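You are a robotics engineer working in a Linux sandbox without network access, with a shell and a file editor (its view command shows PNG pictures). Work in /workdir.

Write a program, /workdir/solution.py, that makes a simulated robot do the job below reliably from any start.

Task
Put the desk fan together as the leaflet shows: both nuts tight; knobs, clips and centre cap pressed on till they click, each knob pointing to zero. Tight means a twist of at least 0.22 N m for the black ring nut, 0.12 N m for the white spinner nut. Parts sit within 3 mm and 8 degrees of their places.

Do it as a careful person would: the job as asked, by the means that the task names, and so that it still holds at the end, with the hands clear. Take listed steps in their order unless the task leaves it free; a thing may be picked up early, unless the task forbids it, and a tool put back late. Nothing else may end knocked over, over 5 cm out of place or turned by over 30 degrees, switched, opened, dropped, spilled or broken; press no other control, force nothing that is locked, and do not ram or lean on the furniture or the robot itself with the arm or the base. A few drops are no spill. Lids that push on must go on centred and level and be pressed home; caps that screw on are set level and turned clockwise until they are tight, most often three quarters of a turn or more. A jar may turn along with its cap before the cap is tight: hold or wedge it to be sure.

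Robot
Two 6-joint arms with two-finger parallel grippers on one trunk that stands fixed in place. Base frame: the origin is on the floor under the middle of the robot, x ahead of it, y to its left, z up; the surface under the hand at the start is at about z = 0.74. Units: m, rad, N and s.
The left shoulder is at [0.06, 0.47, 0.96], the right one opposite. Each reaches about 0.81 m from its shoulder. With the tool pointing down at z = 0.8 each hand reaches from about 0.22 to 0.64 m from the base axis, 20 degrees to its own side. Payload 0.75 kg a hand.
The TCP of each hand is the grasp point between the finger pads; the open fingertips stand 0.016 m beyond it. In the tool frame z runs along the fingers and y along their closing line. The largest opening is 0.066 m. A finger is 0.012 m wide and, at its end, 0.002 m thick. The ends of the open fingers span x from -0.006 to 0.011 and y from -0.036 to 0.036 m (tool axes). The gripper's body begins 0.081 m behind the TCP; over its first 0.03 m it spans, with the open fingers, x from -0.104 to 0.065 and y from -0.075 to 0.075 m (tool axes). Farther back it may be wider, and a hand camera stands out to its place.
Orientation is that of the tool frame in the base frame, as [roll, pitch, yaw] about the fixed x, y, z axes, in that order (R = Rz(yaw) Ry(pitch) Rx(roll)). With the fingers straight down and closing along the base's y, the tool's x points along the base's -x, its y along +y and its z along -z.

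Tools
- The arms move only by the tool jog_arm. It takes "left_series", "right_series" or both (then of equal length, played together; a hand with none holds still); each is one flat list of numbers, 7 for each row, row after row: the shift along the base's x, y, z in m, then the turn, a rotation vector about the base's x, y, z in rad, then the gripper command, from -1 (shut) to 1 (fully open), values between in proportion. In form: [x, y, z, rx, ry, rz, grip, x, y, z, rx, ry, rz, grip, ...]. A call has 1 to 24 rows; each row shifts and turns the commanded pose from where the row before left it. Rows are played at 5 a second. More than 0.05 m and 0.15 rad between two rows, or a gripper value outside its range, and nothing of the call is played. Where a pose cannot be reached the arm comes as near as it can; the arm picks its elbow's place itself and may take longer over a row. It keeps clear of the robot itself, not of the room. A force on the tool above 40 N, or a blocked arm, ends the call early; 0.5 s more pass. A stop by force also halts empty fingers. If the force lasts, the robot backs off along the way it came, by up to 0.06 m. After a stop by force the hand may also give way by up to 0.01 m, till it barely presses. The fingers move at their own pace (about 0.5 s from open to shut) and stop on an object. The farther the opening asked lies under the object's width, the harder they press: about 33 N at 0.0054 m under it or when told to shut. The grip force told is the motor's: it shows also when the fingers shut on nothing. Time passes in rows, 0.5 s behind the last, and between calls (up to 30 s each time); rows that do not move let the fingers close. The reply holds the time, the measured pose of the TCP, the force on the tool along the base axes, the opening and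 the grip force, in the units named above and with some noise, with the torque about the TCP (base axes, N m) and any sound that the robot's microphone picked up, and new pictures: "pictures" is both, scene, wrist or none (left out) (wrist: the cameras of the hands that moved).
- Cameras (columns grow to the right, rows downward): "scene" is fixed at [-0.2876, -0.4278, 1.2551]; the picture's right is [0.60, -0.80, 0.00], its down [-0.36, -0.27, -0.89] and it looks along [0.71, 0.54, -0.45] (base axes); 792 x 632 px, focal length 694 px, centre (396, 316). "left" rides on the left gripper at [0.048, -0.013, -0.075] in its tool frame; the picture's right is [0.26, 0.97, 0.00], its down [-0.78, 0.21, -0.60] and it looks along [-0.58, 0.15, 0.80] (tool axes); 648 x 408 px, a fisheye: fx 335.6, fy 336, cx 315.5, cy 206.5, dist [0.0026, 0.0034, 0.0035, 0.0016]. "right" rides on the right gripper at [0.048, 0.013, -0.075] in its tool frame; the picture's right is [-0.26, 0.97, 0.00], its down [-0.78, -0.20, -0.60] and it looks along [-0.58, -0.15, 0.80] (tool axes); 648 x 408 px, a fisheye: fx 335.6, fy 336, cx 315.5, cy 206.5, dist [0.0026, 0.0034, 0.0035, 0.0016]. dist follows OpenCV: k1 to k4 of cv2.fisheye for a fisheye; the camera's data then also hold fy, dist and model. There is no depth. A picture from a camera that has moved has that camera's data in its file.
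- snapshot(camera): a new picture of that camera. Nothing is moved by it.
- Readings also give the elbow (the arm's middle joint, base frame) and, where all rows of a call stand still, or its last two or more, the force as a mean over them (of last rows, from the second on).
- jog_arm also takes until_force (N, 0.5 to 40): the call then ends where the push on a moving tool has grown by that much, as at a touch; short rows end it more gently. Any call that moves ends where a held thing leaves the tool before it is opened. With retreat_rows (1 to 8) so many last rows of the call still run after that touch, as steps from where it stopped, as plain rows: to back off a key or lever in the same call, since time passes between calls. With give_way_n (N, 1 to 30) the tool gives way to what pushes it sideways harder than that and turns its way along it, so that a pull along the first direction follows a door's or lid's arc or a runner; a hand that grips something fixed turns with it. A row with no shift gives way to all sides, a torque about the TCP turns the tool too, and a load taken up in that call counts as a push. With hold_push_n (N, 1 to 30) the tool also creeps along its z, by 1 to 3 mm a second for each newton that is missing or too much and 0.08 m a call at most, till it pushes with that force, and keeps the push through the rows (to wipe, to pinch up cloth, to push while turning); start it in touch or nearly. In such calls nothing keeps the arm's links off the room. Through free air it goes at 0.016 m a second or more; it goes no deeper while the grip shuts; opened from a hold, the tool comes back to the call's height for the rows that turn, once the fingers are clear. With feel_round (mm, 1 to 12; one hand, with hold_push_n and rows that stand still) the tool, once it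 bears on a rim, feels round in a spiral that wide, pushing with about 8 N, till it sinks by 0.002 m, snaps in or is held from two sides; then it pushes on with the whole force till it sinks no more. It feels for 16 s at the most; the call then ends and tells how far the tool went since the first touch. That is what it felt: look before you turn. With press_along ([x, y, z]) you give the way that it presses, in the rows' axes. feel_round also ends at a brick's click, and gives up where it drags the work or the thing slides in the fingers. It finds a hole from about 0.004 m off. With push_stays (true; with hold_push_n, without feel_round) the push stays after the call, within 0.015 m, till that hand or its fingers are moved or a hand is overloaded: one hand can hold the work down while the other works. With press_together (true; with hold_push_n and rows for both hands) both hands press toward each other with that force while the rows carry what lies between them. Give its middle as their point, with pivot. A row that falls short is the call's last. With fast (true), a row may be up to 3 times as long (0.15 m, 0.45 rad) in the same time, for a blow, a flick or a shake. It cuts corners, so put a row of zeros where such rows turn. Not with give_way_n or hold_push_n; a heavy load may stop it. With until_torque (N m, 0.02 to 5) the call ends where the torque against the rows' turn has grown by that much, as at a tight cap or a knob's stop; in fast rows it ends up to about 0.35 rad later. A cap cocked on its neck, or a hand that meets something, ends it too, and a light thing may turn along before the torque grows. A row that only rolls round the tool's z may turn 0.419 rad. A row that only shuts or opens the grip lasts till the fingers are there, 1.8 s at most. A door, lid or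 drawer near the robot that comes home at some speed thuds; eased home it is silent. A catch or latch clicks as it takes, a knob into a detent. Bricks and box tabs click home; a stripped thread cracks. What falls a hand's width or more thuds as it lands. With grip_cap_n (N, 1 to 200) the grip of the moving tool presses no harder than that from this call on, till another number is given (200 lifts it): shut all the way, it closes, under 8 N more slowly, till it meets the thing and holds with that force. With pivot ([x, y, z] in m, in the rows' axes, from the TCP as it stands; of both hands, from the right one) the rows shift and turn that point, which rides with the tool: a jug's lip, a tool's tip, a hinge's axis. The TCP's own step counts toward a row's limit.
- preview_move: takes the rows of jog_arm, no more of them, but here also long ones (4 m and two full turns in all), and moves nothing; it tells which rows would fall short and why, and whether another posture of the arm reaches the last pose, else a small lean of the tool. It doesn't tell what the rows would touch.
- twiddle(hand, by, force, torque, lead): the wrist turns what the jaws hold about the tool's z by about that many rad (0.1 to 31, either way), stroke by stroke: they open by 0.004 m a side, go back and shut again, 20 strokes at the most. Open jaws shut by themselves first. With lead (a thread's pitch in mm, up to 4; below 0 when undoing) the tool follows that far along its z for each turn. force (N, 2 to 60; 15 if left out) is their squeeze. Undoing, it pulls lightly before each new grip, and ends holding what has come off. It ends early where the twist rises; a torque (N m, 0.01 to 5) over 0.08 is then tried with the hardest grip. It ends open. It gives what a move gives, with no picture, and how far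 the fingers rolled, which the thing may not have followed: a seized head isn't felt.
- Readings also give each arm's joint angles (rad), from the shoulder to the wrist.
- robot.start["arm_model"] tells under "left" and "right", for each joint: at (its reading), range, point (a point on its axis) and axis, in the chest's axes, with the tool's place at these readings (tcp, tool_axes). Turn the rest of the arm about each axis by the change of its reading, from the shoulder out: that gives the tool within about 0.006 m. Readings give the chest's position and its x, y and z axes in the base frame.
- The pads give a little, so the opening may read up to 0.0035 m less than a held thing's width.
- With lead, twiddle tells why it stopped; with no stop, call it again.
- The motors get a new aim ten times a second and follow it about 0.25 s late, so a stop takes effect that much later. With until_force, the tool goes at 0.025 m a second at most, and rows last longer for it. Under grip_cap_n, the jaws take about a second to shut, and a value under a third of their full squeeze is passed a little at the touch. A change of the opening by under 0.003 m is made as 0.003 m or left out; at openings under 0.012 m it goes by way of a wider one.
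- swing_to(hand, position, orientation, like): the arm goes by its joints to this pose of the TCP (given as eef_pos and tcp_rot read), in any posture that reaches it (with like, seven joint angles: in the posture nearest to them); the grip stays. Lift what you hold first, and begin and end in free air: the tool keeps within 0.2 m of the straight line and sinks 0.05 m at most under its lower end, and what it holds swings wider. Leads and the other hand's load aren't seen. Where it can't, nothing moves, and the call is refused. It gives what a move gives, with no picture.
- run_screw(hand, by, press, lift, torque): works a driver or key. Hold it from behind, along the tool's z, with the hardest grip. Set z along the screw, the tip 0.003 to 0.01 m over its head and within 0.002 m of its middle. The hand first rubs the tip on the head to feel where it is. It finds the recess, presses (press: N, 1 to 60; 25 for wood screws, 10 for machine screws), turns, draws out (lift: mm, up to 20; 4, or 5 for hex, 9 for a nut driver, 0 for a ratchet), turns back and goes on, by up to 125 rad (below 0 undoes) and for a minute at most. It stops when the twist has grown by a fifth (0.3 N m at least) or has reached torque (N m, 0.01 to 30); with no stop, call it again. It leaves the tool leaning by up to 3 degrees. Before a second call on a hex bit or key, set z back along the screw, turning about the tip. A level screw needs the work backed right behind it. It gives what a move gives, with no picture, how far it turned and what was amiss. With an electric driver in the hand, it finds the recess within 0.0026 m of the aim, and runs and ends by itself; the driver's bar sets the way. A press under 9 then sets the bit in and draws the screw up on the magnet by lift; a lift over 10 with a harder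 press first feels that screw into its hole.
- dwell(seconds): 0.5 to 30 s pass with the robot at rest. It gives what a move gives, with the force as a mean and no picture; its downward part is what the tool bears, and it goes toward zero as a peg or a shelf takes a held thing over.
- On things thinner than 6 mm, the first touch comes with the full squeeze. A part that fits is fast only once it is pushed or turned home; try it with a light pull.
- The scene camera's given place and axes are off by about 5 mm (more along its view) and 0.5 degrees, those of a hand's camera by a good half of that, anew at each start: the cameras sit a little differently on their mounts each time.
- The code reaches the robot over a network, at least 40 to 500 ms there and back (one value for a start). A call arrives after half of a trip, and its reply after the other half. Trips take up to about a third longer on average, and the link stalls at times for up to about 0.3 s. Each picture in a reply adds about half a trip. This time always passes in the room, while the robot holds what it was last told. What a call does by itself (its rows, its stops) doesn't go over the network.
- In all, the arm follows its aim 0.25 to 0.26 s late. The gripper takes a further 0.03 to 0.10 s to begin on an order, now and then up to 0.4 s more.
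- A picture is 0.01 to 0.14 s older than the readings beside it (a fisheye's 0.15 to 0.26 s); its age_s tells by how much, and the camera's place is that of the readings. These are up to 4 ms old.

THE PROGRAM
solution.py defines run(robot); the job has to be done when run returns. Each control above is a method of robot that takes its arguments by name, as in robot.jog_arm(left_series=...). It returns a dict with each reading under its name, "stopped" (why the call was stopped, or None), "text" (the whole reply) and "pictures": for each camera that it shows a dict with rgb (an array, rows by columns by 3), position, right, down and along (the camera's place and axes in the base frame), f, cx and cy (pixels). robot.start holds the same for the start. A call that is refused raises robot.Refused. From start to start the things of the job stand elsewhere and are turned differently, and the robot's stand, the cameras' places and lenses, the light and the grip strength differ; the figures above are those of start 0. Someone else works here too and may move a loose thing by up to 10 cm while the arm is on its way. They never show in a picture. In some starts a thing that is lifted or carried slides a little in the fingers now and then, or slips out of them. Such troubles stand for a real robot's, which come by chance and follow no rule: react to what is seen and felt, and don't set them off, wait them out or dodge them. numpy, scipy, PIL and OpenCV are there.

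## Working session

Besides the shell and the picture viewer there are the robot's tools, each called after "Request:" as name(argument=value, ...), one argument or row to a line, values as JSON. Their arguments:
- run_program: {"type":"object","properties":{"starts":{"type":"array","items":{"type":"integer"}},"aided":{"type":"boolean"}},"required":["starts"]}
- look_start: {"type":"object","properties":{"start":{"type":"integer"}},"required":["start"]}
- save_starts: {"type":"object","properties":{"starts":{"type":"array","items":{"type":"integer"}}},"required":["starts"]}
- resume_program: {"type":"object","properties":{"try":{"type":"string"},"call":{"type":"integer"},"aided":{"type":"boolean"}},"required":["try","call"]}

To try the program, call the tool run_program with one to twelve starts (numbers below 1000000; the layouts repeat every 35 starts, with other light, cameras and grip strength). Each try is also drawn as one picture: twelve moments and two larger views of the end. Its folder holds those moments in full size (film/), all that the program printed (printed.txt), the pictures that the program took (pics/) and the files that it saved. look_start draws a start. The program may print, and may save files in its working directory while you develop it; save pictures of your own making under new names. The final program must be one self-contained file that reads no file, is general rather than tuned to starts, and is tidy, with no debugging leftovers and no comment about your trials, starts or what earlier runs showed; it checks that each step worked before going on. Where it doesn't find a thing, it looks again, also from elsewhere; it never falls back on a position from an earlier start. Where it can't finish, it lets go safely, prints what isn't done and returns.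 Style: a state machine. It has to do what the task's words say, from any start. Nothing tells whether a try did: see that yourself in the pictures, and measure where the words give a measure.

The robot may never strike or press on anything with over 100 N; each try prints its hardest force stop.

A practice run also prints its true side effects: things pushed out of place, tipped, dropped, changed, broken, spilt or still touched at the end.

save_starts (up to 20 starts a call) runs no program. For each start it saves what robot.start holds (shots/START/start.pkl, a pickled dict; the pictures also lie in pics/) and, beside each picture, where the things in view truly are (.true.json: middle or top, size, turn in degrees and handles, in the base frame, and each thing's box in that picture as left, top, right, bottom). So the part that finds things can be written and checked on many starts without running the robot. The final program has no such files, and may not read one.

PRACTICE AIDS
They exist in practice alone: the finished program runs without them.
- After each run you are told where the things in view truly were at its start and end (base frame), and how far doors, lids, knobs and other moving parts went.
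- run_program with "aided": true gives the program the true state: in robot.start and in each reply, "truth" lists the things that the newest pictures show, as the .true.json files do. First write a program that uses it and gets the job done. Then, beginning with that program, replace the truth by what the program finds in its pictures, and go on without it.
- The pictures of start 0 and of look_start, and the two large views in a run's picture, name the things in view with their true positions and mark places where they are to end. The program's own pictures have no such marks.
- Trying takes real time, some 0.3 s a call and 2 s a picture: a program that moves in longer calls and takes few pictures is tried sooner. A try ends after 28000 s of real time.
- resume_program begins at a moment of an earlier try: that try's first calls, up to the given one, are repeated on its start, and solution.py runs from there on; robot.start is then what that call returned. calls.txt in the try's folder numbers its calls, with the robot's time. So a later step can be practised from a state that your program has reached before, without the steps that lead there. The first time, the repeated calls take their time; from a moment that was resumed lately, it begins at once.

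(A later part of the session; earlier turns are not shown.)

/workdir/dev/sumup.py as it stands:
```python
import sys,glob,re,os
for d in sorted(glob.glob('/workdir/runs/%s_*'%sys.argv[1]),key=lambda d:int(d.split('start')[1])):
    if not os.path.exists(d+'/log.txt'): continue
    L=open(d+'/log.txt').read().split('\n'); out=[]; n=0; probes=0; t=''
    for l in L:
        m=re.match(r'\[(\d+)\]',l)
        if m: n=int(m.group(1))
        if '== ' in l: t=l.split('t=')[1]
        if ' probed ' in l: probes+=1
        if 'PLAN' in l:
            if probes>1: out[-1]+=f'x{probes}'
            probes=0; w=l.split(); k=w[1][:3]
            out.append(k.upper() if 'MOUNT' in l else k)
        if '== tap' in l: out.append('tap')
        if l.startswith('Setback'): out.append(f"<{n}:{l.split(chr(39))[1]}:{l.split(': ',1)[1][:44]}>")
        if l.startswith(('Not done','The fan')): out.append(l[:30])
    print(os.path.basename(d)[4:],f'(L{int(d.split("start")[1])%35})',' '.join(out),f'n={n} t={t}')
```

```bash
cd /workdir; ls runs | tail -20; wc -l src/*.py; python dev/sumup.py 057 | head -100
```

```text
049_start201
050_start119
051_start119
052_start119
053_start118
054_start118
055_start118
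056_start118
057_start128
057_start129
057_start131
057_start132
057_start133
057_start134
057_start136
057_start138
057_start139
057_start140
057_start141
057_start142
   101 src/a_geometry.py
   191 src/b_shapes.py
   182 src/c_view.py
    58 src/d_fingers.py
   148 src/e_parts.py
   295 src/f_arm.py
   310 src/g_finding.py
   518 src/h_room.py
   244 src/i_skills.py
   404 src/j_job.py
  2451 total
start128 (L23) spa <38:take:the fingers have missed the spacer> spa <42:approach:the spacer is not where it was> sta sta SPE TIM TIM <188:approach:the timer knob is not where it was> TIM TIM <224:approach:the timer knob is not where it was> <266:choose:there is no way to get the timer knob to its> <309:choose:there is no way to get the timer knob to its> <352:choose:there is no way to get the timer knob to its> <395:choose:there is no way to get the timer knob to its> <438:choose:there is no way to get the timer knob to its> <481:choose:there is no way to get the timer knob to its> <524:choose:there is no way to get the timer knob to its> Not done: timer knob, white gu n=524 t=2616 cpu=2178
start129 (L24) cli cli sta spe SPEx2 TIM tap WHI RIN SPA PRO spi SPI TEAx4 CLI <706:insert:the clip does not go on> <776:insert:the clip does not go on> <842:insert:the clip does not go on>x27 CLI CLI cli CLI cli CLI CEN The fan is put together. n=1055 t=2324 cpu=193
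start131 (L26) spe sta sta SPE tim TIM WHI rin RINx2 SPA PRO SPIx2 TEA CLI <610:insert:the clip does not go on> <698:insert:the clip does not go on> <778:insert:the clip does not go on>x27 CLI CLI cli CLI cli cli cli CLI CEN <943:approach:the centre cap is not where it was> CEN The fan is put together. n=999 t=2509 cpu=199
start132 (L27) rin spe cli sta sta SPE TIM TIM WHI <218:approach:the white guard is not where it was> WHI RIN SPA PRO SPI <532:inspect:the spinner nut is not in its place> <560:inspect:the spinner nut is not in its place> TEA CLI CLI cli CLI CLI CEN The fan is put together. n=863 t=2183 cpu=357
start133 (L28) spe cli sta sta SPE tap TIM WHI <204:approach:the white guard is not where it was> <236:survey:not all parts are in sight> WHIx5 rin RIN SPA PRO <548:choose:there is no way to get the spinner nut to it> SPI TEA CLI CLI <730:take:the fingers have missed the clip> CLI CLI CLI <774:offer:the clip has slipped out> CLI <779:approach:the clip is not where it was> CLIx3 cli cli cli CLI <865:take:the fingers have missed the clip> CLI <870:approach:the clip is not where it was> cli CLI <930:take:the fingers have missed the clip> cli CLI CLI <993:take:the fingers have missed the clip> CLI CLI <1014:seat:the clip does not go down> <1017:recover:stopped in row 4 (right hand): the held thin> tap <1062:tap:the clip does not click> tap <1076:tap:the clip does not click> tap <1089:tap:the clip does not click> Not done: clip, clip, centre c n=1091 t=3022 cpu=458
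start134 (L29) cli <25:approach:the clip is not where it was> cli cli sta SPE TIM WHIx2 RIN SPA PROx5 SPI TEA CLI CLI cli CLI cli CLI CEN The fan is put together. n=733 t=1939 cpu=202
start136 (L31) spe tim spi sta sta SPE TIM tap <195:tap:the timer knob does not click> tap WHI RIN SPA <348:approach:the spacer is not where it was> SPA PRO SPI TEA <594:inspect:the teal guard is not in its place> <623:inspect:the teal guard is not in its place> <653:inspect:the teal guard is not in its place> <682:inspect:the teal guard is not in its place> <712:inspect:the teal guard is not in its place> <741:inspect:the teal guard is not in its place>x9 CLI <848:take:the fingers have missed the clip> CLI <856:take:the fingers have missed the clip> CLI tap CLI <907:take:the fingers have missed the clip> CLI <920:take:the clip does not show between the fingers> CLI <963:take:the fingers have missed the clip> CLI <1004:take:the fingers have missed the clip> CLI <1017:take:the fingers have missed the clip> CLI <1026:take:the fingers have missed the clip> CLI CLI <1089:take:the fingers have missed the clip> CLI cli CLI tap cli <1157:take:the clip does not show between the fingers> CLIx3 CEN <1245:take:the centre cap does not show between the fin> CEN <1281:rehearse:the fan does not show where it should stand> CEN <1315:rehearse:the fan does not show where it should stand> CEN <1349:rehearse:the fan does not show where it should stand> CEN <1395:offer:stopped in row 10 (right hand): the held thi> <1429:inspect:the centre cap is not in its place> <1462:inspect:the centre cap is not in its place> <1495:inspect:the centre cap is not in its place> <1528:inspect:the centre cap is not in its place> Not done: centre cap n=1528 t=4816 cpu=868
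start138 (L33) cen spi cli cli sta sta sta SPE TIM TIM WHIx2 RIN SPA PRO SPI TEAx3 CLI <637:take:the fingers have missed the clip> CLI <650:take:the fingers have missed the clip> CLI <660:offer:stopped in row 18 (right hand): the held thi> tap <701:tap:the clip does not click> tap <720:tap:stopped in row 4 (right hand): the force on > <754:inspect:the clip is not in its place> <788:inspect:the clip is not in its place> CLI tap CLI <949:insert:the clip does not go on> <1023:insert:the clip does not go on> <1109:insert:the clip does not go on>x27 CLI <1169:insert:stopped in row 6 (right hand): the held thin> <1204:inspect:the clip is not in its place> <1238:inspect:the clip is not in its place> <1272:inspect:the clip is not in its place> <1306:inspect:the clip is not in its place> <1340:inspect:the clip is not in its place> Not done: clip, clip, clip, ce n=1340 t=3420 cpu=485
start139 (L34) cen spe cli cli cli sta SPEx3 TIM TIM WHI RIN SPA PRO SPI TEAx2 CLI CLI <721:insert:the clip does not go on> <752:insert:the clip does not show between the fingers> <756:offer:the clip does not show between the fingers>x12 CLI CLI cli cli cli cli cli cli cli cli cli cli cli cli cli cli CLI CEN The fan is put together. n=1087 t=2430 cpu=273
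start140 (L0) spe spe tim cli sta sta SPEx2 TIM cli WHI RIN SPA PRO <403:approach:the propeller is not where it was> PRO spi SPI TEA CLI CLI CLI cli CLI CEN The fan is put together. n=759 t=1778 cpu=178
start141 (L1) spe cli cli sta sta SPE TIMx3 WHI RIN SPA PRO spi SPIx3 TEA CLI CLI cli CLI cli <636:approach:the clip is not where it was> <664:survey:not all parts are in sight> <693:choose:there is no way to get the clip to its place> cli cli CLI CEN The fan is put together. n=781 t=2109 cpu=232
start142 (L2) tim spa cli cli sta sta SPE TIM WHIx5 RIN SPA PRO SPI TEAx2 CLI <697:insert:the clip does not go on> <736:insert:the clip does not show between the fingers>x12 CLI tap CLIx2 CLI cli CLI tap <940:choose:there is no way to get the centre cap to its> CEN <993:press:the hand slides off the centre cap's seat> <1006:press:the hand slides off the centre cap's seat>x2 CEN The fan is put together. n=1076 t=2560 cpu=265
```

```bash
cd /workdir; cat src/j_job.py
```

```text
from i_skills import *  # BUILD-DROP

# ----------------------------------------------------------------------------------------------
# The job as a state machine.  Each state does one step, checks it, and returns the next state.
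# ----------------------------------------------------------------------------------------------

CLICKING, HIDING = (*KNOBS, CLIP, CAP), (*GUARDS, PROPELLER, CAP)
LIGHT_GRIP = {RING_NUT: 8, SPINNER_NUT: 6}
TIGHT = {RING_NUT: 0.34, SPINNER_NUT: 0.22}  # N m as read, which takes in the wrist's own friction
AIMS = np.array([(0, 0, 0)] * 3 + [(1.1, 0, 0), (-1.1, 0, 0), (0, 0, 0), (0, 0.9, 0), (0, -0.9, 0), (0, 0, 0)]) * MM
SCREWING_TIPS = 5 * MM  # how high the fingertips stand above a nut's underside
MOST_SETBACKS, MOST_PLANS, MOST_STROKES = 8, 24, 24


class Job(Worker):
    def __init__(self, robot):
        super().__init__(robot)
        self.offered, self.snug = False, 0
        self.unsure = None  # the plan of a part that may be on the fan
        self.advance()

    def run(self, state):
        while state:
            self.enter(state)  # DEBUG
            try:
                state = state()
            except Setback as setback:
                print(f"Setback in step '{state.__name__}': {setback}")
                self.setbacks += 1
                self.shunned += [self.plan] if self.plan else []
                self.lost |= isinstance(setback, Lost) or self.setbacks % 3 == 0
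                state = None if state == self.give_up else self.recover if self.setbacks <= MOST_SETBACKS else self.give_up
        missing = ORDER[len(self.fan.parts):] if self.room else ORDER
        print("Not done: " + ", ".join(kind.name for kind in missing) if missing else "The fan is put together.")

    def advance(self):
        """Start the counts of attempts afresh, since the job has got on."""
        self.setbacks = self.plans = 0
        self.rejected, self.shunned = [], []

    def begin(self):
        """Take both arms out of each other's way."""
        self.use(self.arms[1])
        return self.survey

    def survey(self):
        """Look the table over, and find the fan and the parts that are still loose."""
        last_seen = self.plan.thing.middle if self.plan and self.setbacks > 1 else None
        views = self.sweep((0, 25, -25)[self.setbacks % 3])
        if self.room and self.fan.has(WHITE_GUARD):
            closer = self.circle(apply(self.fan.pose, 60 * MM * UP), 0.27, 4)
            self.seek_fan(closer[::-1])
            views, things = views + closer, []
        elif self.calibrate(views):
            things = self.room.things
        elif self.unsure and self.fan.due is WHITE_GUARD:
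            return self.revisit
        else:
            raise Lost("the stand is not in sight")
        if last_seen is not None:
            views += self.circle(np.r_[last_seen[:2], BOARD_Z], 0.22, 3)
        wanted = [kind for kind in ORDER[len(self.fan.parts):] if all(thing.kind is not kind for thing in things)]
        doubted = [thing for thing in self.rejected if sum(thing.covers(other.middle) for other in self.rejected) > 1]
        found = find_things(views, wanted, self.room.board, things + self.fan.pieces + doubted)
        self.room = Room(self.arms, self.room.board, self.fan, things + found)
        self.surveyed()  # DEBUG
        if self.unsure and sum(thing.kind is self.fan.due for thing in things + found) < ORDER[len(self.fan.parts):].count(self.fan.due):
            return self.revisit
        if len(found) < len(wanted) and self.setbacks < 2:
            raise Lost("not all parts are in sight")
        self.lost = False
        return self.choose

    def revisit(self):
        """A part that was let go on the fan and is not on the table may be in its place after all."""
        plan = self.plan = self.unsure
        self.use(plan.arm)
        self.arm.opening, self.offered, self.lost = self.kind.release, True, False
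        self.room.things = self.room.without(plan.thing).things + [plan.thing]
        self.travel(self.at_height(SEATS[self.kind].top + 8 * MM) @ inverse(plan.goal) @ plan.end)
        return self.inspect

    def choose(self):
        """Decide what to move next, with which arm and where to."""
        if len(self.fan.parts) == len(ORDER):
            return self.finish
        self.plans += 1
        if self.plans > MOST_PLANS:
            return self.give_up
        self.fan.pose, self.offered = levelled(self.fan.pose), False
        self.room.shunned = self.shunned
        plan, self.room.near = self.room.next_plan(), None
        if plan is None:
            raise Lost(f"there is no way to get the {self.fan.due.name} to its place")
        self.use(plan.arm)
        self.plan, self.arm.opening = plan, plan.thing.kind.opening
        self.planned()  # DEBUG
        return self.rehearse if plan.mounts and self.kind in HIDING else self.approach

    def rehearse(self):
        """The part will hide the fan, so look at the fan first from where the hand will be."""
        seat = SEATS[self.kind]
        view = self.look_from(raised(self.plan.end, seat.mouth - seat.end + 6 * MM))
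        self.need_fan(view)
        if self.kind is TEAL_GUARD:
            self.fan.pose = self.find_turn(view, self.fan.pose).pose
        return self.approach

    def approach(self):
        """Look at the part from some way off and from just above it."""
        plan, arm, hover = self.plan, self.arm, self.kind.hover
        posture = arm.joints_for(raised(plan.grasp, hover))
        vantages = sorted(self.room.vantages(arm, plan.thing.middle, 0.2), key=lambda tool: norm(arm.joints_for(tool) - posture))
        if not vantages or self.recognise(self.look_from(vantages[0]), 20 * MM):
            if self.recognise(self.look_from(raised(plan.grasp, hover)), 8 * MM if vantages else 20 * MM):
                return self.take
        self.room.near = plan
        return self.choose

    def take(self, grasp=None):
        """Close the fingers on the part, lift it, and see how it sits in the hand."""
        arm, grasp, kind = self.arm, self.plan.grasp if grasp is None else grasp, self.kind
        arm.settle(raised(grasp, (20 if kind is STAND else 12) * MM), height=3 * MM)
        arm.move(grasp, rest=1, pace=0.012)
        arm.settle(grasp, tolerance=1 * MM)
        if norm(difference(arm.tool, grasp)[:3]) > 6 * MM:
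            raise Setback(f"the hand does not get down to the {kind.name}")
        held, self.plan.thing.views = inverse(arm.tool) @ self.plan.thing.pose, []
        arm.grip(0, rest=3, grip_cap_n=200)
        self.note("shut", held[:3, 3] / MM)  # DEBUG
        if not self.grips:
            raise Setback(f"the fingers have missed the {kind.name}")
        if kind is STAND:
            return self.shove
        self.held, self.unsure = as_held(kind, held), None if kind is self.fan.due else self.unsure
        self.need_held(self.rise(30 * MM), 2 * MM, 0.03)
        return self.carry

    def shove(self):
        """Slide or turn the stand on the board, taking some of its weight."""
        arm, stand = self.arm, self.plan.thing
        held = inverse(levelled(stand.pose)) @ arm.tool
        for where in self.plan.goal:
            arm.move(raised(where @ held, 4 * MM), free=False, pace=0.005, rest=1)
            self.fan.pose = stand.pose = levelled(arm.tool @ inverse(held))
        for _ in range(3):
            arm.drag(self.plan.goal[-1] @ inverse(stand.pose) @ arm.tool)
            self.fan.pose = stand.pose = levelled(arm.tool @ inverse(held))
        arm.relax()
        self.open(STAND.opening)
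        self.recognise(self.rise(STAND.hover), 20 * MM)
        if self.room.stand_legs():
            return self.choose
        self.advance()
        return self.survey

    def carry(self):
        """Settle where the part can go, the way it sits in the hand."""
        thing, room = self.plan.thing, self.room
        thing.pose = self.arm.tool @ self.held
        if self.plan.mounts:
            plan = None if self.lost else room.mounting(thing, self.arm, self.plan.seat) or room.mounting(thing, self.arm)
            plan = plan or room.ferrying(thing, holder=self.arm)
            if plan is None:
                self.plan.seat, self.plan.end = None, self.plan.grasp
            else:
                plan.grasp, self.plan = self.plan.grasp, plan
        return self.offer if self.plan.mounts else self.put_down

    def put_down(self):
        """Set the part on the board, and see how it has come to lie."""
        arm, thing, end, board = self.arm, self.plan.thing, self.plan.end, self.room.board
        self.travel(raised(end, 30 * MM), rest=1)
        skin = apply(end @ self.held, self.kind.skin)
        clear = min((skin[:, 2] - board.ground(skin)).min(), tip_heights(end, [self.kind.width], board)[0])
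        arm.settle(raised(end, 5 * MM - clear), tolerance=2 * MM, height=2 * MM)
        arm.move(raised(arm.tool, -8 * MM), free=False, pace=0.004, rest=1)
        arm.relax()
        thing.pose = arm.tool @ self.held
        self.open(self.kind.release)
        self.unsure = None if self.kind is self.fan.due else self.unsure
        self.recognise(self.rise(self.kind.hover), 20 * MM)
        return self.survey if self.lost else self.choose

    def offer(self):
        """Bring the part over its seat, and down to the mouth of the fit."""
        seat = SEATS[self.kind]
        self.clicks, self.strokes, self.snug, self.unsure = self.link.clicks, 0, 0, self.plan
        self.find_both(self.look_from(self.at_height(seat.top + 12 * MM) @ inverse(self.held)))
        self.offered = True
        if seat.top > seat.mouth:
            self.arm.settle(self.at_height(seat.top + 6 * MM), self.held, 1 * MM, 3 * MM)
        return self.insert

    def insert(self):
        """Line the part up by sight and try it in its fit; if it stays on the mouth, try again."""
        arm, seat = self.arm, SEATS[self.kind]
        depth, lever = min(5 * MM, seat.mouth - seat.rest), 0.12 if self.kind in GUARDS else 0.02
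        for attempt, aside in enumerate(AIMS):
            arm.settle(self.at_height(seat.mouth + 7 * MM), self.held, 1.5 * MM, 2.5 * MM, lever)
            self.find_both(arm.look())
            shift = pose(rot_z(heading(arm.tool[:3, 0])) @ aside)
            arm.settle(shift @ self.at_height(seat.mouth + 5.5 * MM), self.held, 0.6 * MM, 2.5 * MM, lever)
            self.note("aimed", difference(arm.tool @ self.held, self.at_height(seat.mouth)) / MM, look=True)  # DEBUG
            short = self.lower(shift @ self.at_height(seat.mouth - depth - 1 * MM))
            self.note("probed", round(short / MM, 1), look=True)  # DEBUG
            if short > depth / 2 + 1 * MM and attempt % 3 == 2 and self.kind in KNOBS:
                arm.feel(self.held)
                self.note("felt", look=True)  # DEBUG
            self.find_both(arm.look(), shaded=True)
            miss = self.off_seat(arm.tool @ self.held)
            if norm(miss[:2]) < 3 * MM and miss[2] < seat.mouth - seat.end - depth / 2:
                return self.seat
            self.find_both(arm.view(arm.move(raised(arm.tool, 12 * MM), free=False, pace=0.005, rest=2, look=True)))
        raise Setback(f"the {self.kind.name} does not go on")

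    def seat(self):
        """Let the part down as far as it goes by itself."""
        seat = SEATS[self.kind]
        for _ in range(3):
            if self.height_of(self.arm.tool @ self.held) < seat.rest + 1 * MM:
                break
            self.lower(self.at_height(seat.rest - 1.5 * MM))
        self.note("seated", round((self.height_of(self.arm.tool @ self.held) - seat.rest) / MM, 1), look=True)  # DEBUG
        if self.kind not in CLICKING + NUTS:
            return self.let_go
        if self.height_of(self.arm.tool @ self.held) > seat.rest + 2.2 * MM:
            raise Setback(f"the {self.kind.name} does not go down")
        return self.press if self.kind in CLICKING else self.catch_thread

    @property
    def fast(self):
        """Whether the part has clicked on, or has shown often enough that it is tight."""
        if self.kind in CLICKING:
            return self.link.clicks > self.clicks
        return self.snug >= (2 if self.height < SEATS[self.kind].end + 1.7 * MM else 4)

    def push(self, frame, forces):
        """Push down ever harder until there is a click."""
        start = self.arm.tool[:3, 3]
        for force in forces:
            self.arm.bear(frame, force)
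            self.note("bear", force)  # DEBUG
            if self.fast:
                break
            if norm(self.arm.tool[:3, 3] - start) > 8 * MM:
                raise Setback(f"the hand slides off the {self.kind.name}'s seat")

    def press(self):
        """Press the held part on, and let go under a light push, since a pull would take it off again."""
        self.push(self.held, () if self.fast else (4, 8, 12, 16, 20))
        self.arm.bear(self.held, 3, rest=0)
        self.open(self.kind.release)
        return self.inspect

    def tap(self):
        """Press the part on with the shut fingertips, which can push harder than the grip holds."""
        arm = self.arm
        tip = placed(TIP_X + np.clip(-60 * arm.tool[2, 0], -4.8, 4.8), 0, TIP_Z)
        top = pose(apply(self.plan.thing.pose, UP * self.kind.height), arm.tool[:3, :3])
        arm.grip(0)
        arm.settle(raised(top, 4 * MM), tip, 0.7 * MM, 1.5 * MM)
        arm.move(raised(arm.tool, -6 * MM), free=False, pace=0.004, rest=1)
        self.push(tip, (8, 14, 20, 25, 30))
        arm.relax()
        arm.move(raised(arm.tool, 10 * MM), pace=0.01)
        if not self.fast:
            raise Setback(f"the {self.kind.name} does not click")
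        return self.let_go

    def catch_thread(self):
        """Give the nut its first turn."""
        arm = self.arm
        arm.grip(0, grip_cap_n=8)
        arm.bear(self.held, 2)
        arm.roll(LAST_TWIST - arm.joints[5], until_torque=0.08)
        self.height = SEATS[self.kind].rest
        self.note("first stroke", look=True)  # DEBUG
        return self.regrip

    def regrip(self):
        """Let go of the nut, turn the wrist back, and centre the fingers on the nut again."""
        arm, seat = self.arm, SEATS[self.kind]
        self.strokes += 1
        if self.strokes > MOST_STROKES:
            raise Setback(f"the {self.kind.name} does not get tight")
        arm.relax()
        self.open(self.kind.release + 2 * MM)
        view = arm.view(arm.roll(FIRST_TWIST - arm.joints[5], rest=2, look=True))
        fit = self.find_on_fan(view, [self.height], (0.4 * MM, 0.4 * MM, 1 * MM), 0.003)
        if fit.support < SHOWS:
            return self.inspect
        self.height = np.clip(self.height_of(fit.pose), seat.end, seat.mouth)
        axis, tool = self.fan.pose[:3, 2], arm.tool[:3, :3]
        grasp = pose(self.at_height(self.height + SCREWING_TIPS + TIP_Z * MM)[:3, 3], turn_between(tool[:, 2], -axis) @ tool)
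        if norm(difference(grasp, arm.tool)[:2]) > 4 * MM:
            arm.move(raised(arm.tool, max(0.0, grasp[2, 3] + 14 * MM - arm.tool[2, 3])))
            arm.settle(raised(grasp, 14 * MM), tolerance=1 * MM, height=3 * MM)
        arm.settle(grasp, tolerance=0.6 * MM)
        return self.screw

    @property
    def tips_on_nut(self):
        """How high the fingertips stand above the nut's underside."""
        return self.height_of(self.arm.tool @ placed(0, 0, TIP_Z)) - self.height

    def screw(self):
        """Turn the nut by one stroke of the wrist: with a light grip that lets it run true until its
        thread has caught, and from then on slowly and with the stand held down."""
        arm = self.arm
        caught = self.snug or self.height < SEATS[self.kind].rest - 0.7 * MM
        if self.tips_on_nut > self.kind.height - 2 * MM:
            return self.regrip
        arm.grip(0, grip_cap_n=200 if caught else LIGHT_GRIP[self.kind])
        self.note("closed", round(self.tips_on_nut / MM, 1))  # DEBUG
        if not self.grips or self.tips_on_nut < 2 * MM:
            return self.regrip
        if self.snug:
            return self.tighten
        arm.bear(np.eye(4), 6 if caught else 1.5, rest=0)
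        stopped = arm.roll(LAST_TWIST - arm.joints[5], 0.1 if caught else 0.4, until_torque=0.08)["stopped"]
        self.note("stroke", self.strokes, round(self.height / MM, 1), round(arm.joints[5], 2))  # DEBUG
        return self.tighten if stopped and "torque" in stopped else self.regrip

    def tighten(self):
        """Grip hard, hold the stand down, and turn by small steps until the twist is enough.  The nut
        counts as tight once it takes that twist again at once, after a fresh grip."""
        arm, goal, twist = self.arm, TIGHT[self.kind], 0.0
        arm.grip(0, grip_cap_n=200)
        arm.bear(np.eye(4), 9, rest=1)
        start = arm.joints[5]
        while twist < goal and arm.aim[5] < min(start + 0.8, JOINT_RANGE[1, 5]):
            arm.roll(np.clip((goal + 0.08 - twist) / 7, 0.015, 0.04))
            twist = -arm.reading("torque") @ arm.read_pose()[:3, 2]
            self.note("twist", round(twist, 3), round(arm.joints[5], 3))  # DEBUG
        self.snug = 0 if twist < goal else self.snug + 1 if arm.joints[5] < start + 0.5 else 1
        return self.let_go if self.fast else self.regrip

    def let_go(self):
        self.arm.relax()
        self.open(self.kind.release)
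        return self.inspect

    def inspect(self):
        """See that the part sits in its place."""
        kind, seat, thing = self.kind, SEATS[self.kind], self.plan.thing
        heights = [seat.end, seat.rest] + [seat.mouth] * (kind not in CLICKING)
        fit = self.find_on_fan(self.rise(30 * MM), heights, (1 * MM, 1 * MM, 2 * MM), 0.04)
        thing.pose, self.height = fit.pose, self.height_of(fit.pose)
        miss = self.off_seat(fit.pose)
        upright = fit.support > SHOWS and norm(miss[:2]) < 2.5 * MM and norm(miss[3:5]) < 6 * DEG
        home = upright and miss[2] < 2.5 * MM and (kind is not TEAL_GUARD or abs(miss[5]) < 4 * DEG)
        if self.fast and kind in CLICKING or home and (self.fast or kind not in CLICKING + NUTS):
            self.room.things.remove(thing)
            self.fan.parts.append(Thing(kind, self.plan.seat))
            self.plan, self.unsure, self.offered = None, None, False
            self.advance()
            return self.choose
        if upright and kind in CLICKING + NUTS and self.height < (seat.mouth + seat.rest) / 2 + 1 * MM:
            return self.tap if kind in CLICKING else self.regrip
        if fit.support > 0.55 and (kind not in NUTS or self.height > seat.rest + 2 * MM) and self.setbacks % 2 == 0:
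            return self.retake
        raise Lost(f"the {kind.name} is not in its place")

    def retake(self):
        """Take up a part that lies askew on the fan, with the grasp that it was brought with."""
        plan = self.plan
        self.setbacks += 1
        self.open(self.kind.opening)
        return self.take(plan.thing.pose @ inverse(plan.goal) @ plan.end)

    def recover(self):
        """Get the hand clear; then go on with what it holds, or else look afresh."""
        arm = self.arm
        arm.relax()
        if self.held is not None and self.grips:
            arm.grip(0, grip_cap_n=200)
            above = SEATS[self.kind].top + 12 * MM - self.height_of(arm.tool @ self.held) if self.offered else 0
            self.lost |= not self.find_held(self.rise(max(above, 15 * MM)), 2 * MM, 0.03)
            self.offered = False
            return self.carry
        self.open(min(max(arm.opening, arm.gap + 10 * MM), FULL_GAP))
        if self.offered and not self.lost:
            return self.inspect
        if arm.tool[2, 3] < 0.96:
            self.rise(30 * MM)
        return self.survey if self.lost else self.choose

    def give_up(self):
        """Set down what is held and withdraw."""
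        if self.held is not None and self.grips and not self.offered:
            self.plan.end = self.plan.grasp
            self.put_down()
        self.arm.relax()
        self.open(min(max(self.arm.opening, self.arm.gap + 10 * MM), FULL_GAP))
        return self.finish()

    def finish(self):
        self.park()


def run(robot):
    job = Job(robot)
    job.run(job.begin)
```

```bash
cd /workdir; cat src/i_skills.py
```

```text
from h_room import *  # BUILD-DROP

# ----------------------------------------------------------------------------------------------
# Looking and moving: what the steps of the job are made of.
# ----------------------------------------------------------------------------------------------

# Poses from which a hand surveys its half of the table: x, y, and yaw and lean in degrees.
SWEEP = ((0.27, 0.42, 0, 0), (0.39, 0.43, 0, 0), (0.51, 0.42, 0, 5), (0.49, 0.16, -15, 5), (0.38, 0.14, -15, 0), (0.27, 0.13, -15, 0))
# Ways in which a part may have slid or swung between the pads: shifts and turns in the tool's frame.
SLIPS = np.array([(4, 0, 0, 0, 0, 0), (-4, 0, 0, 0, 0, 0), (0, 0, 4, 0, 0, 0), (0, 0, -3, 0, 0, 0),
                  (0, 0, 0, 0, 8, 0), (0, 0, 0, 0, -8, 0)]) * np.repeat([MM, DEG], 3)
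RIM_SLIPS = np.r_[SLIPS, [(0, 0, 0, sag * DEG, 0, swing * DEG) for sag in (-10, -7, -4, 0, 4, 7, 10) for swing in (-11, -5, 0, 5, 11)]]
SHOWS, FEW_POINTS = 0.42, 30  # the least support for an outline, and the count of points that tells little
FAN_SHIFT, FAN_TWIST = np.array([3, 3, 2]) * MM, np.array([0.01, 0.01, 0.03])
RIM_STEPS = [pose(5 * MM * along(angle * DEG)) for angle in range(0, 360, 60)]


def levelled(where):
    return level_at(*where[:2, 3], yaw_of(where))


class Worker:
    """The arms, what is known of the room, the plan in hand, and the pose of the part in the tool's
    frame while it is held.  It is lost while the room needs looking over."""

    def __init__(self, robot):
        self.link = Link(robot)
        self.arms = [Arm(self.link, name) for name in ("left", "right")]
        self.arm, self.gauge = self.arms[0], Gauge(self.arms)
        self.room = self.plan = self.held = None
        self.lost = True

    @property
    def kind(self):
        return self.plan.thing.kind

    @property
    def fan(self):
        return self.room.fan

    @property
    def grips(self):
        """Whether the fingers are shut on something as wide as the part."""
        return self.arm.opening == 0 and -3.8 * MM < self.arm.gap - self.kind.width < 2.5 * MM

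    def use(self, arm):
        """Let this arm work, once the other has withdrawn."""
        if arm is not self.arm:
            self.park()
            self.arm = arm

    def park(self):
        self.travel(pose((0.28, 0.42 * self.arm.side, 1.02), DOWN))

    def travel(self, target, **options):
        load = None if self.held is None else self.plan.thing
        path = self.room.route(self.arm, target, load, self.held, self.lost) if self.room else [self.arm.joints_for(target)]
        return self.arm.follow(path, **options)

    def look_from(self, target):
        return self.arm.view(self.travel(target, rest=2, look=True))

    def rise(self, height):
        """Go straight up, as far as the arm reaches, and look."""
        while height > 5 * MM and self.arm.joints_for(raised(self.arm.tool, height))[2] < JOINT_RANGE[0, 2]:
            height -= 3 * MM
        return self.arm.view(self.arm.move(raised(self.arm.tool, height), pace=0.02, rest=2, look=True))

    def open(self, opening):
        self.held = None
        self.arm.grip(opening, grip_cap_n=200)

    def sweep(self, swing):
        """Pictures of the whole table, with the hands turned aside by the swing."""
        views = []
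        for arm in self.arms:
            self.use(arm)
            arm.opening = FULL_GAP
            own = [self.look_from(pose((x, y * arm.side, 1.0), hand_turn((yaw + swing) * arm.side * DEG, lean * DEG)))
                   for x, y, yaw, lean in SWEEP]
            if not self.gauge.sightings:
                arm.mount = max((fit_mount(view, arm.mount, view.gap) for view in own[2:]), key=lambda found: found[1])[0]
            views += map(arm.locate, own)
        return views

    def circle(self, point, distance, count):
        """Pictures of the point from several sides, with both hands."""
        views = []
        for arm in sorted(self.arms, key=lambda arm: arm is not self.arm):
            tools = self.room.vantages(arm, point, distance)
            for tool in tools[::1 + (len(tools) - 1) // count] if tools else ():
                self.use(arm)
                views.append(self.look_from(tool))
        return views

    def calibrate(self, views):
        """Find the stand and the guards, and from them the arms' errors.  More pictures are added.
        Tells whether the stand is in sight."""
        marks = find_landmarks(views, Board(views))
        if not marks or marks[0].kind is not STAND:
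            return False
        self.gauge.add(marks, views, (20 if self.gauge.sure else 45) * MM)
        parts, things = (self.fan.parts, self.room.things) if self.room else ([], [])
        self.room = Room(self.arms, Board(views), Fan(marks[0].pose, parts), marks[1:] + things)
        closer = self.circle(apply(self.fan.pose, 60 * MM * UP), 0.27, len(VANTAGES))
        self.gauge.add(marks, closer, 20 * MM)
        if not self.gauge.sure:
            raise Lost("too few pictures show the stand")
        views[:] = [view.arm.locate(view) for view in views + closer]
        self.room = Room(self.arms, Board(views), Fan(marks[0].pose, parts), marks[1:])
        self.note("gauge", [sum(s[0] is a for s in self.gauge.sightings) for a in self.arms], *[a.errors[:6] / DEG for a in self.arms])  # DEBUG
        return True

    def better_fit(self, view, fit, blockers=()):
        """A weak fit of the fan may have taken one edge of a rim for the other, so try round about it."""
        if fit.support > 0.75 or fit.count <= FEW_POINTS:
            return fit
        others = [sight(view, self.fan.body, [step @ fit.pose for step in steps], FAN_SHIFT, FAN_TWIST, reach, blockers)
                  for steps, reach in (([np.eye(4)], 10 * MM), (RIM_STEPS, 0.0))]
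        return max([fit] + [other for other in others if other.support > fit.support + 0.04], key=lambda fit: fit.merit)

    def find_fan(self, view, blockers=(), doubt=1.0):
        """Correct the fan's pose from this picture; in full doubt, allow that it has slid a little.
        Tells whether the picture bears the pose out, as far as it can show the fan."""
        fan = self.fan
        fit = sight(view, fan.body, [fan.pose], doubt * FAN_SHIFT, doubt * FAN_TWIST, 0.0, blockers)
        if doubt == 1:
            fit = self.better_fit(view, fit, blockers)
        self.seen("fan", view, fan.body, fit, fan.pose, blockers)  # DEBUG
        if fit.support > SHOWS:
            fan.pose = fit.pose
        return fit.support > SHOWS or fit.count <= FEW_POINTS

    def need_fan(self, view, blockers=(), doubt=1.0):
        if not self.find_fan(view, blockers, doubt):
            raise Lost("the fan does not show where it should stand")

    def find_turn(self, view, where):
        """The fit of the fan at about this place.  Only the guards' tabs show its turn, so all turns are tried."""
        fit = sight(view, self.fan.body, [where @ round_about(yaw) for yaw in range(-44, 45, 4)], FAN_SHIFT, FAN_TWIST)
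        self.seen("turn", view, self.fan.body, fit, self.fan.pose, ())  # DEBUG
        return fit

    def seek_fan(self, views):
        """Find the fan with a guard on it, although it may have been shoved by some way."""
        steps = np.arange(-0.1, 0.11, 0.04)
        guesses, best = [pose((x, y, 0)) @ levelled(self.fan.pose) for x in steps for y in steps], Fit(None)
        for view in views:
            rough = sight(view, self.fan.body, guesses, (20 * MM, 20 * MM, 2 * MM), FAN_TWIST, 25 * MM, tries=12)
            fit = self.find_turn(view, levelled(self.better_fit(view, rough).pose))
            if fit.count > 100 and fit.support > best.support:
                best = fit
            if best.support > 0.65:
                break
        if best.support < 0.45:
            raise Lost("the fan is not in sight")
        self.fan.pose = best.pose

    def recognise(self, view, reach):
        """Find the planned part again near its place, with the help of the last pictures of it, and move
        the grasp along with it.  Tells whether the plan still suits the way it lies."""
        thing, kind, blockers = self.plan.thing, self.kind, self.room.blockers(self.plan.thing)
        views = thing.views = thing.views[-2:] + [view]
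        where = end_for_end(views, kind, examine(views, kind, thing.middle[:2], self.room.board, reach, blockers)[1].pose)
        fit = pin_down(view, kind, [where], (3 * MM, 3 * MM, 2 * MM), (1 * DEG, 1 * DEG, 5 * DEG), 5 * MM * kind.small, blockers)
        self.seen("loose", view, kind.body, fit, thing.pose, blockers)  # DEBUG
        if fit.support < 0.45:
            self.rejected.append(thing)
            raise Lost(f"the {kind.name} is not where it was")
        before, old = thing.middle, thing.pose
        thing.pose = min((fit.pose @ round_about(yaw) for yaw in range(0, 360, kind.period or 2)),
                         key=lambda turned: norm(difference(turned, old)[3:]))
        step = difference(thing.pose, old)
        self.plan.grasp = pose(thing.middle, rot_z(step[5])) @ pose(-before) @ self.plan.grasp
        if kind is STAND:
            self.fan.pose = thing.pose
        return norm(step[:3]) < 12 * MM and norm(step[3:]) < 8 * DEG

    def find_held(self, view, shift, twist, blockers=()):
        """Correct the pose of the part in the hand from this picture, also if it has slid.  Tells whether it shows."""
        if not self.grips:
            raise Setback(f"the {self.kind.name} has slipped out")
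        tool, body = self.arm.tool, self.kind.body
        guesses = [tool @ self.held @ round_about(yaw) for yaw in ((0, -3, 3, -6, 6) if self.kind in GUARDS + KNOBS else (0,))]
        fit = sight(view, body, guesses, shift, (twist, twist, 0.06 if self.kind in KNOBS else twist), 0.0, blockers)
        if fit.support < 0.65:
            pads = placed(TIP_X, 0, TIP_Z - 4)
            slid = [tool @ nudged(pads, step) @ inverse(pads) @ self.held for step in (RIM_SLIPS if self.kind is WHITE_GUARD else SLIPS)]
            other = sight(view, body, slid, 2 * MM, 0.06, 0.0, blockers)
            luck = max(0.1, 1.4 / math.sqrt(other.count + 1))
            fit = other if other.support > max(fit.support + luck, 0.55) else fit
        self.seen("held", view, body, fit, guesses[0], blockers)  # DEBUG
        if fit.support > 0.35:
            self.held = inverse(tool) @ fit.pose
        return fit.support > 0.35

    def need_held(self, view, shift, twist, blockers=()):
        if not self.find_held(view, shift, twist, blockers):
            raise Setback(f"the {self.kind.name} does not show between the fingers")

    def at_height(self, height):
        """The pose of the part over its seat with its underside so high above the stand's."""
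        return self.fan.pose @ raised(self.plan.seat, height - self.plan.seat[2, 3])

    def height_of(self, where):
        return (inverse(self.fan.pose) @ where)[2, 3]

    def off_seat(self, where):
        """The step from the part's seat to this pose, in the stand's frame."""
        return difference(inverse(self.fan.pose) @ where, self.plan.seat)

    def find_both(self, view, shaded=False):
        """Correct the poses of the held part and of the fan below it.  Down in its own shadow the part
        need not show, and a clip cannot be told from the shadow.  The teal guard and the propeller
        hide too much of the fan to tell much about it."""
        if not shaded or self.kind is not CLIP:
            (self.find_held if shaded else self.need_held)(view, 1.2 * MM, 0.02, [(NECK_AND_SHAFT, self.fan.pose)])
        hiding = [(self.kind.cover, self.arm.tool @ self.held)]
        if self.kind is TEAL_GUARD:
            self.find_fan(view, hiding, 0.1)
        elif self.kind is not PROPELLER or not self.find_fan(view, hiding, 0.2):
            self.need_fan(view, hiding)

    def find_on_fan(self, view, heights, shift, twist):
        """The fit of the part that has been let go over its seat, at about one of these heights."""
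        self.find_fan(view, [(self.kind.cover, self.at_height(heights[0]))])
        blockers, guesses = [(self.fan.body, self.fan.pose)], list(map(self.at_height, heights))
        if self.kind is PROPELLER:
            guesses += spun(guesses[0], PROPELLER, 5)
        if self.kind is TEAL_GUARD:
            guesses += [guesses[0] @ round_about(yaw) for yaw in (-9, -6, -3, 3, 6, 9)]
        fit = sight(view, self.kind.body, guesses, shift, twist, 0.0, blockers)
        if self.kind in GUARDS and fit.support < 0.6:
            askew = [guesses[0] @ pose(0.3 * tilt * MM * UP, rot_z(way * DEG) @ rot_y(tilt * DEG) @ rot_z((yaw - way) * DEG))
                     for way in range(0, 360, 30) for tilt in (8, 18, 28) for yaw in range(-40, 45, 10)]
            fit = max(fit, sight(view, self.kind.body, askew, 6 * MM, 0.1, 12 * MM, blockers, tries=12), key=lambda fit: fit.support)
        self.seen("on fan", view, self.kind.body, fit, self.at_height(SEATS[self.kind].end), blockers)  # DEBUG
        return fit

    def lower(self, target):
        """Take the held part down to the target's place, and tell how far above it stays."""
        arm = self.arm
        arm.move(pose(target[:3, 3] - (arm.tool @ self.held)[:3, 3]) @ arm.tool, free=False, pace=0.004, rest=1)
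        return self.height_of(arm.tool @ self.held) - self.height_of(target)
```

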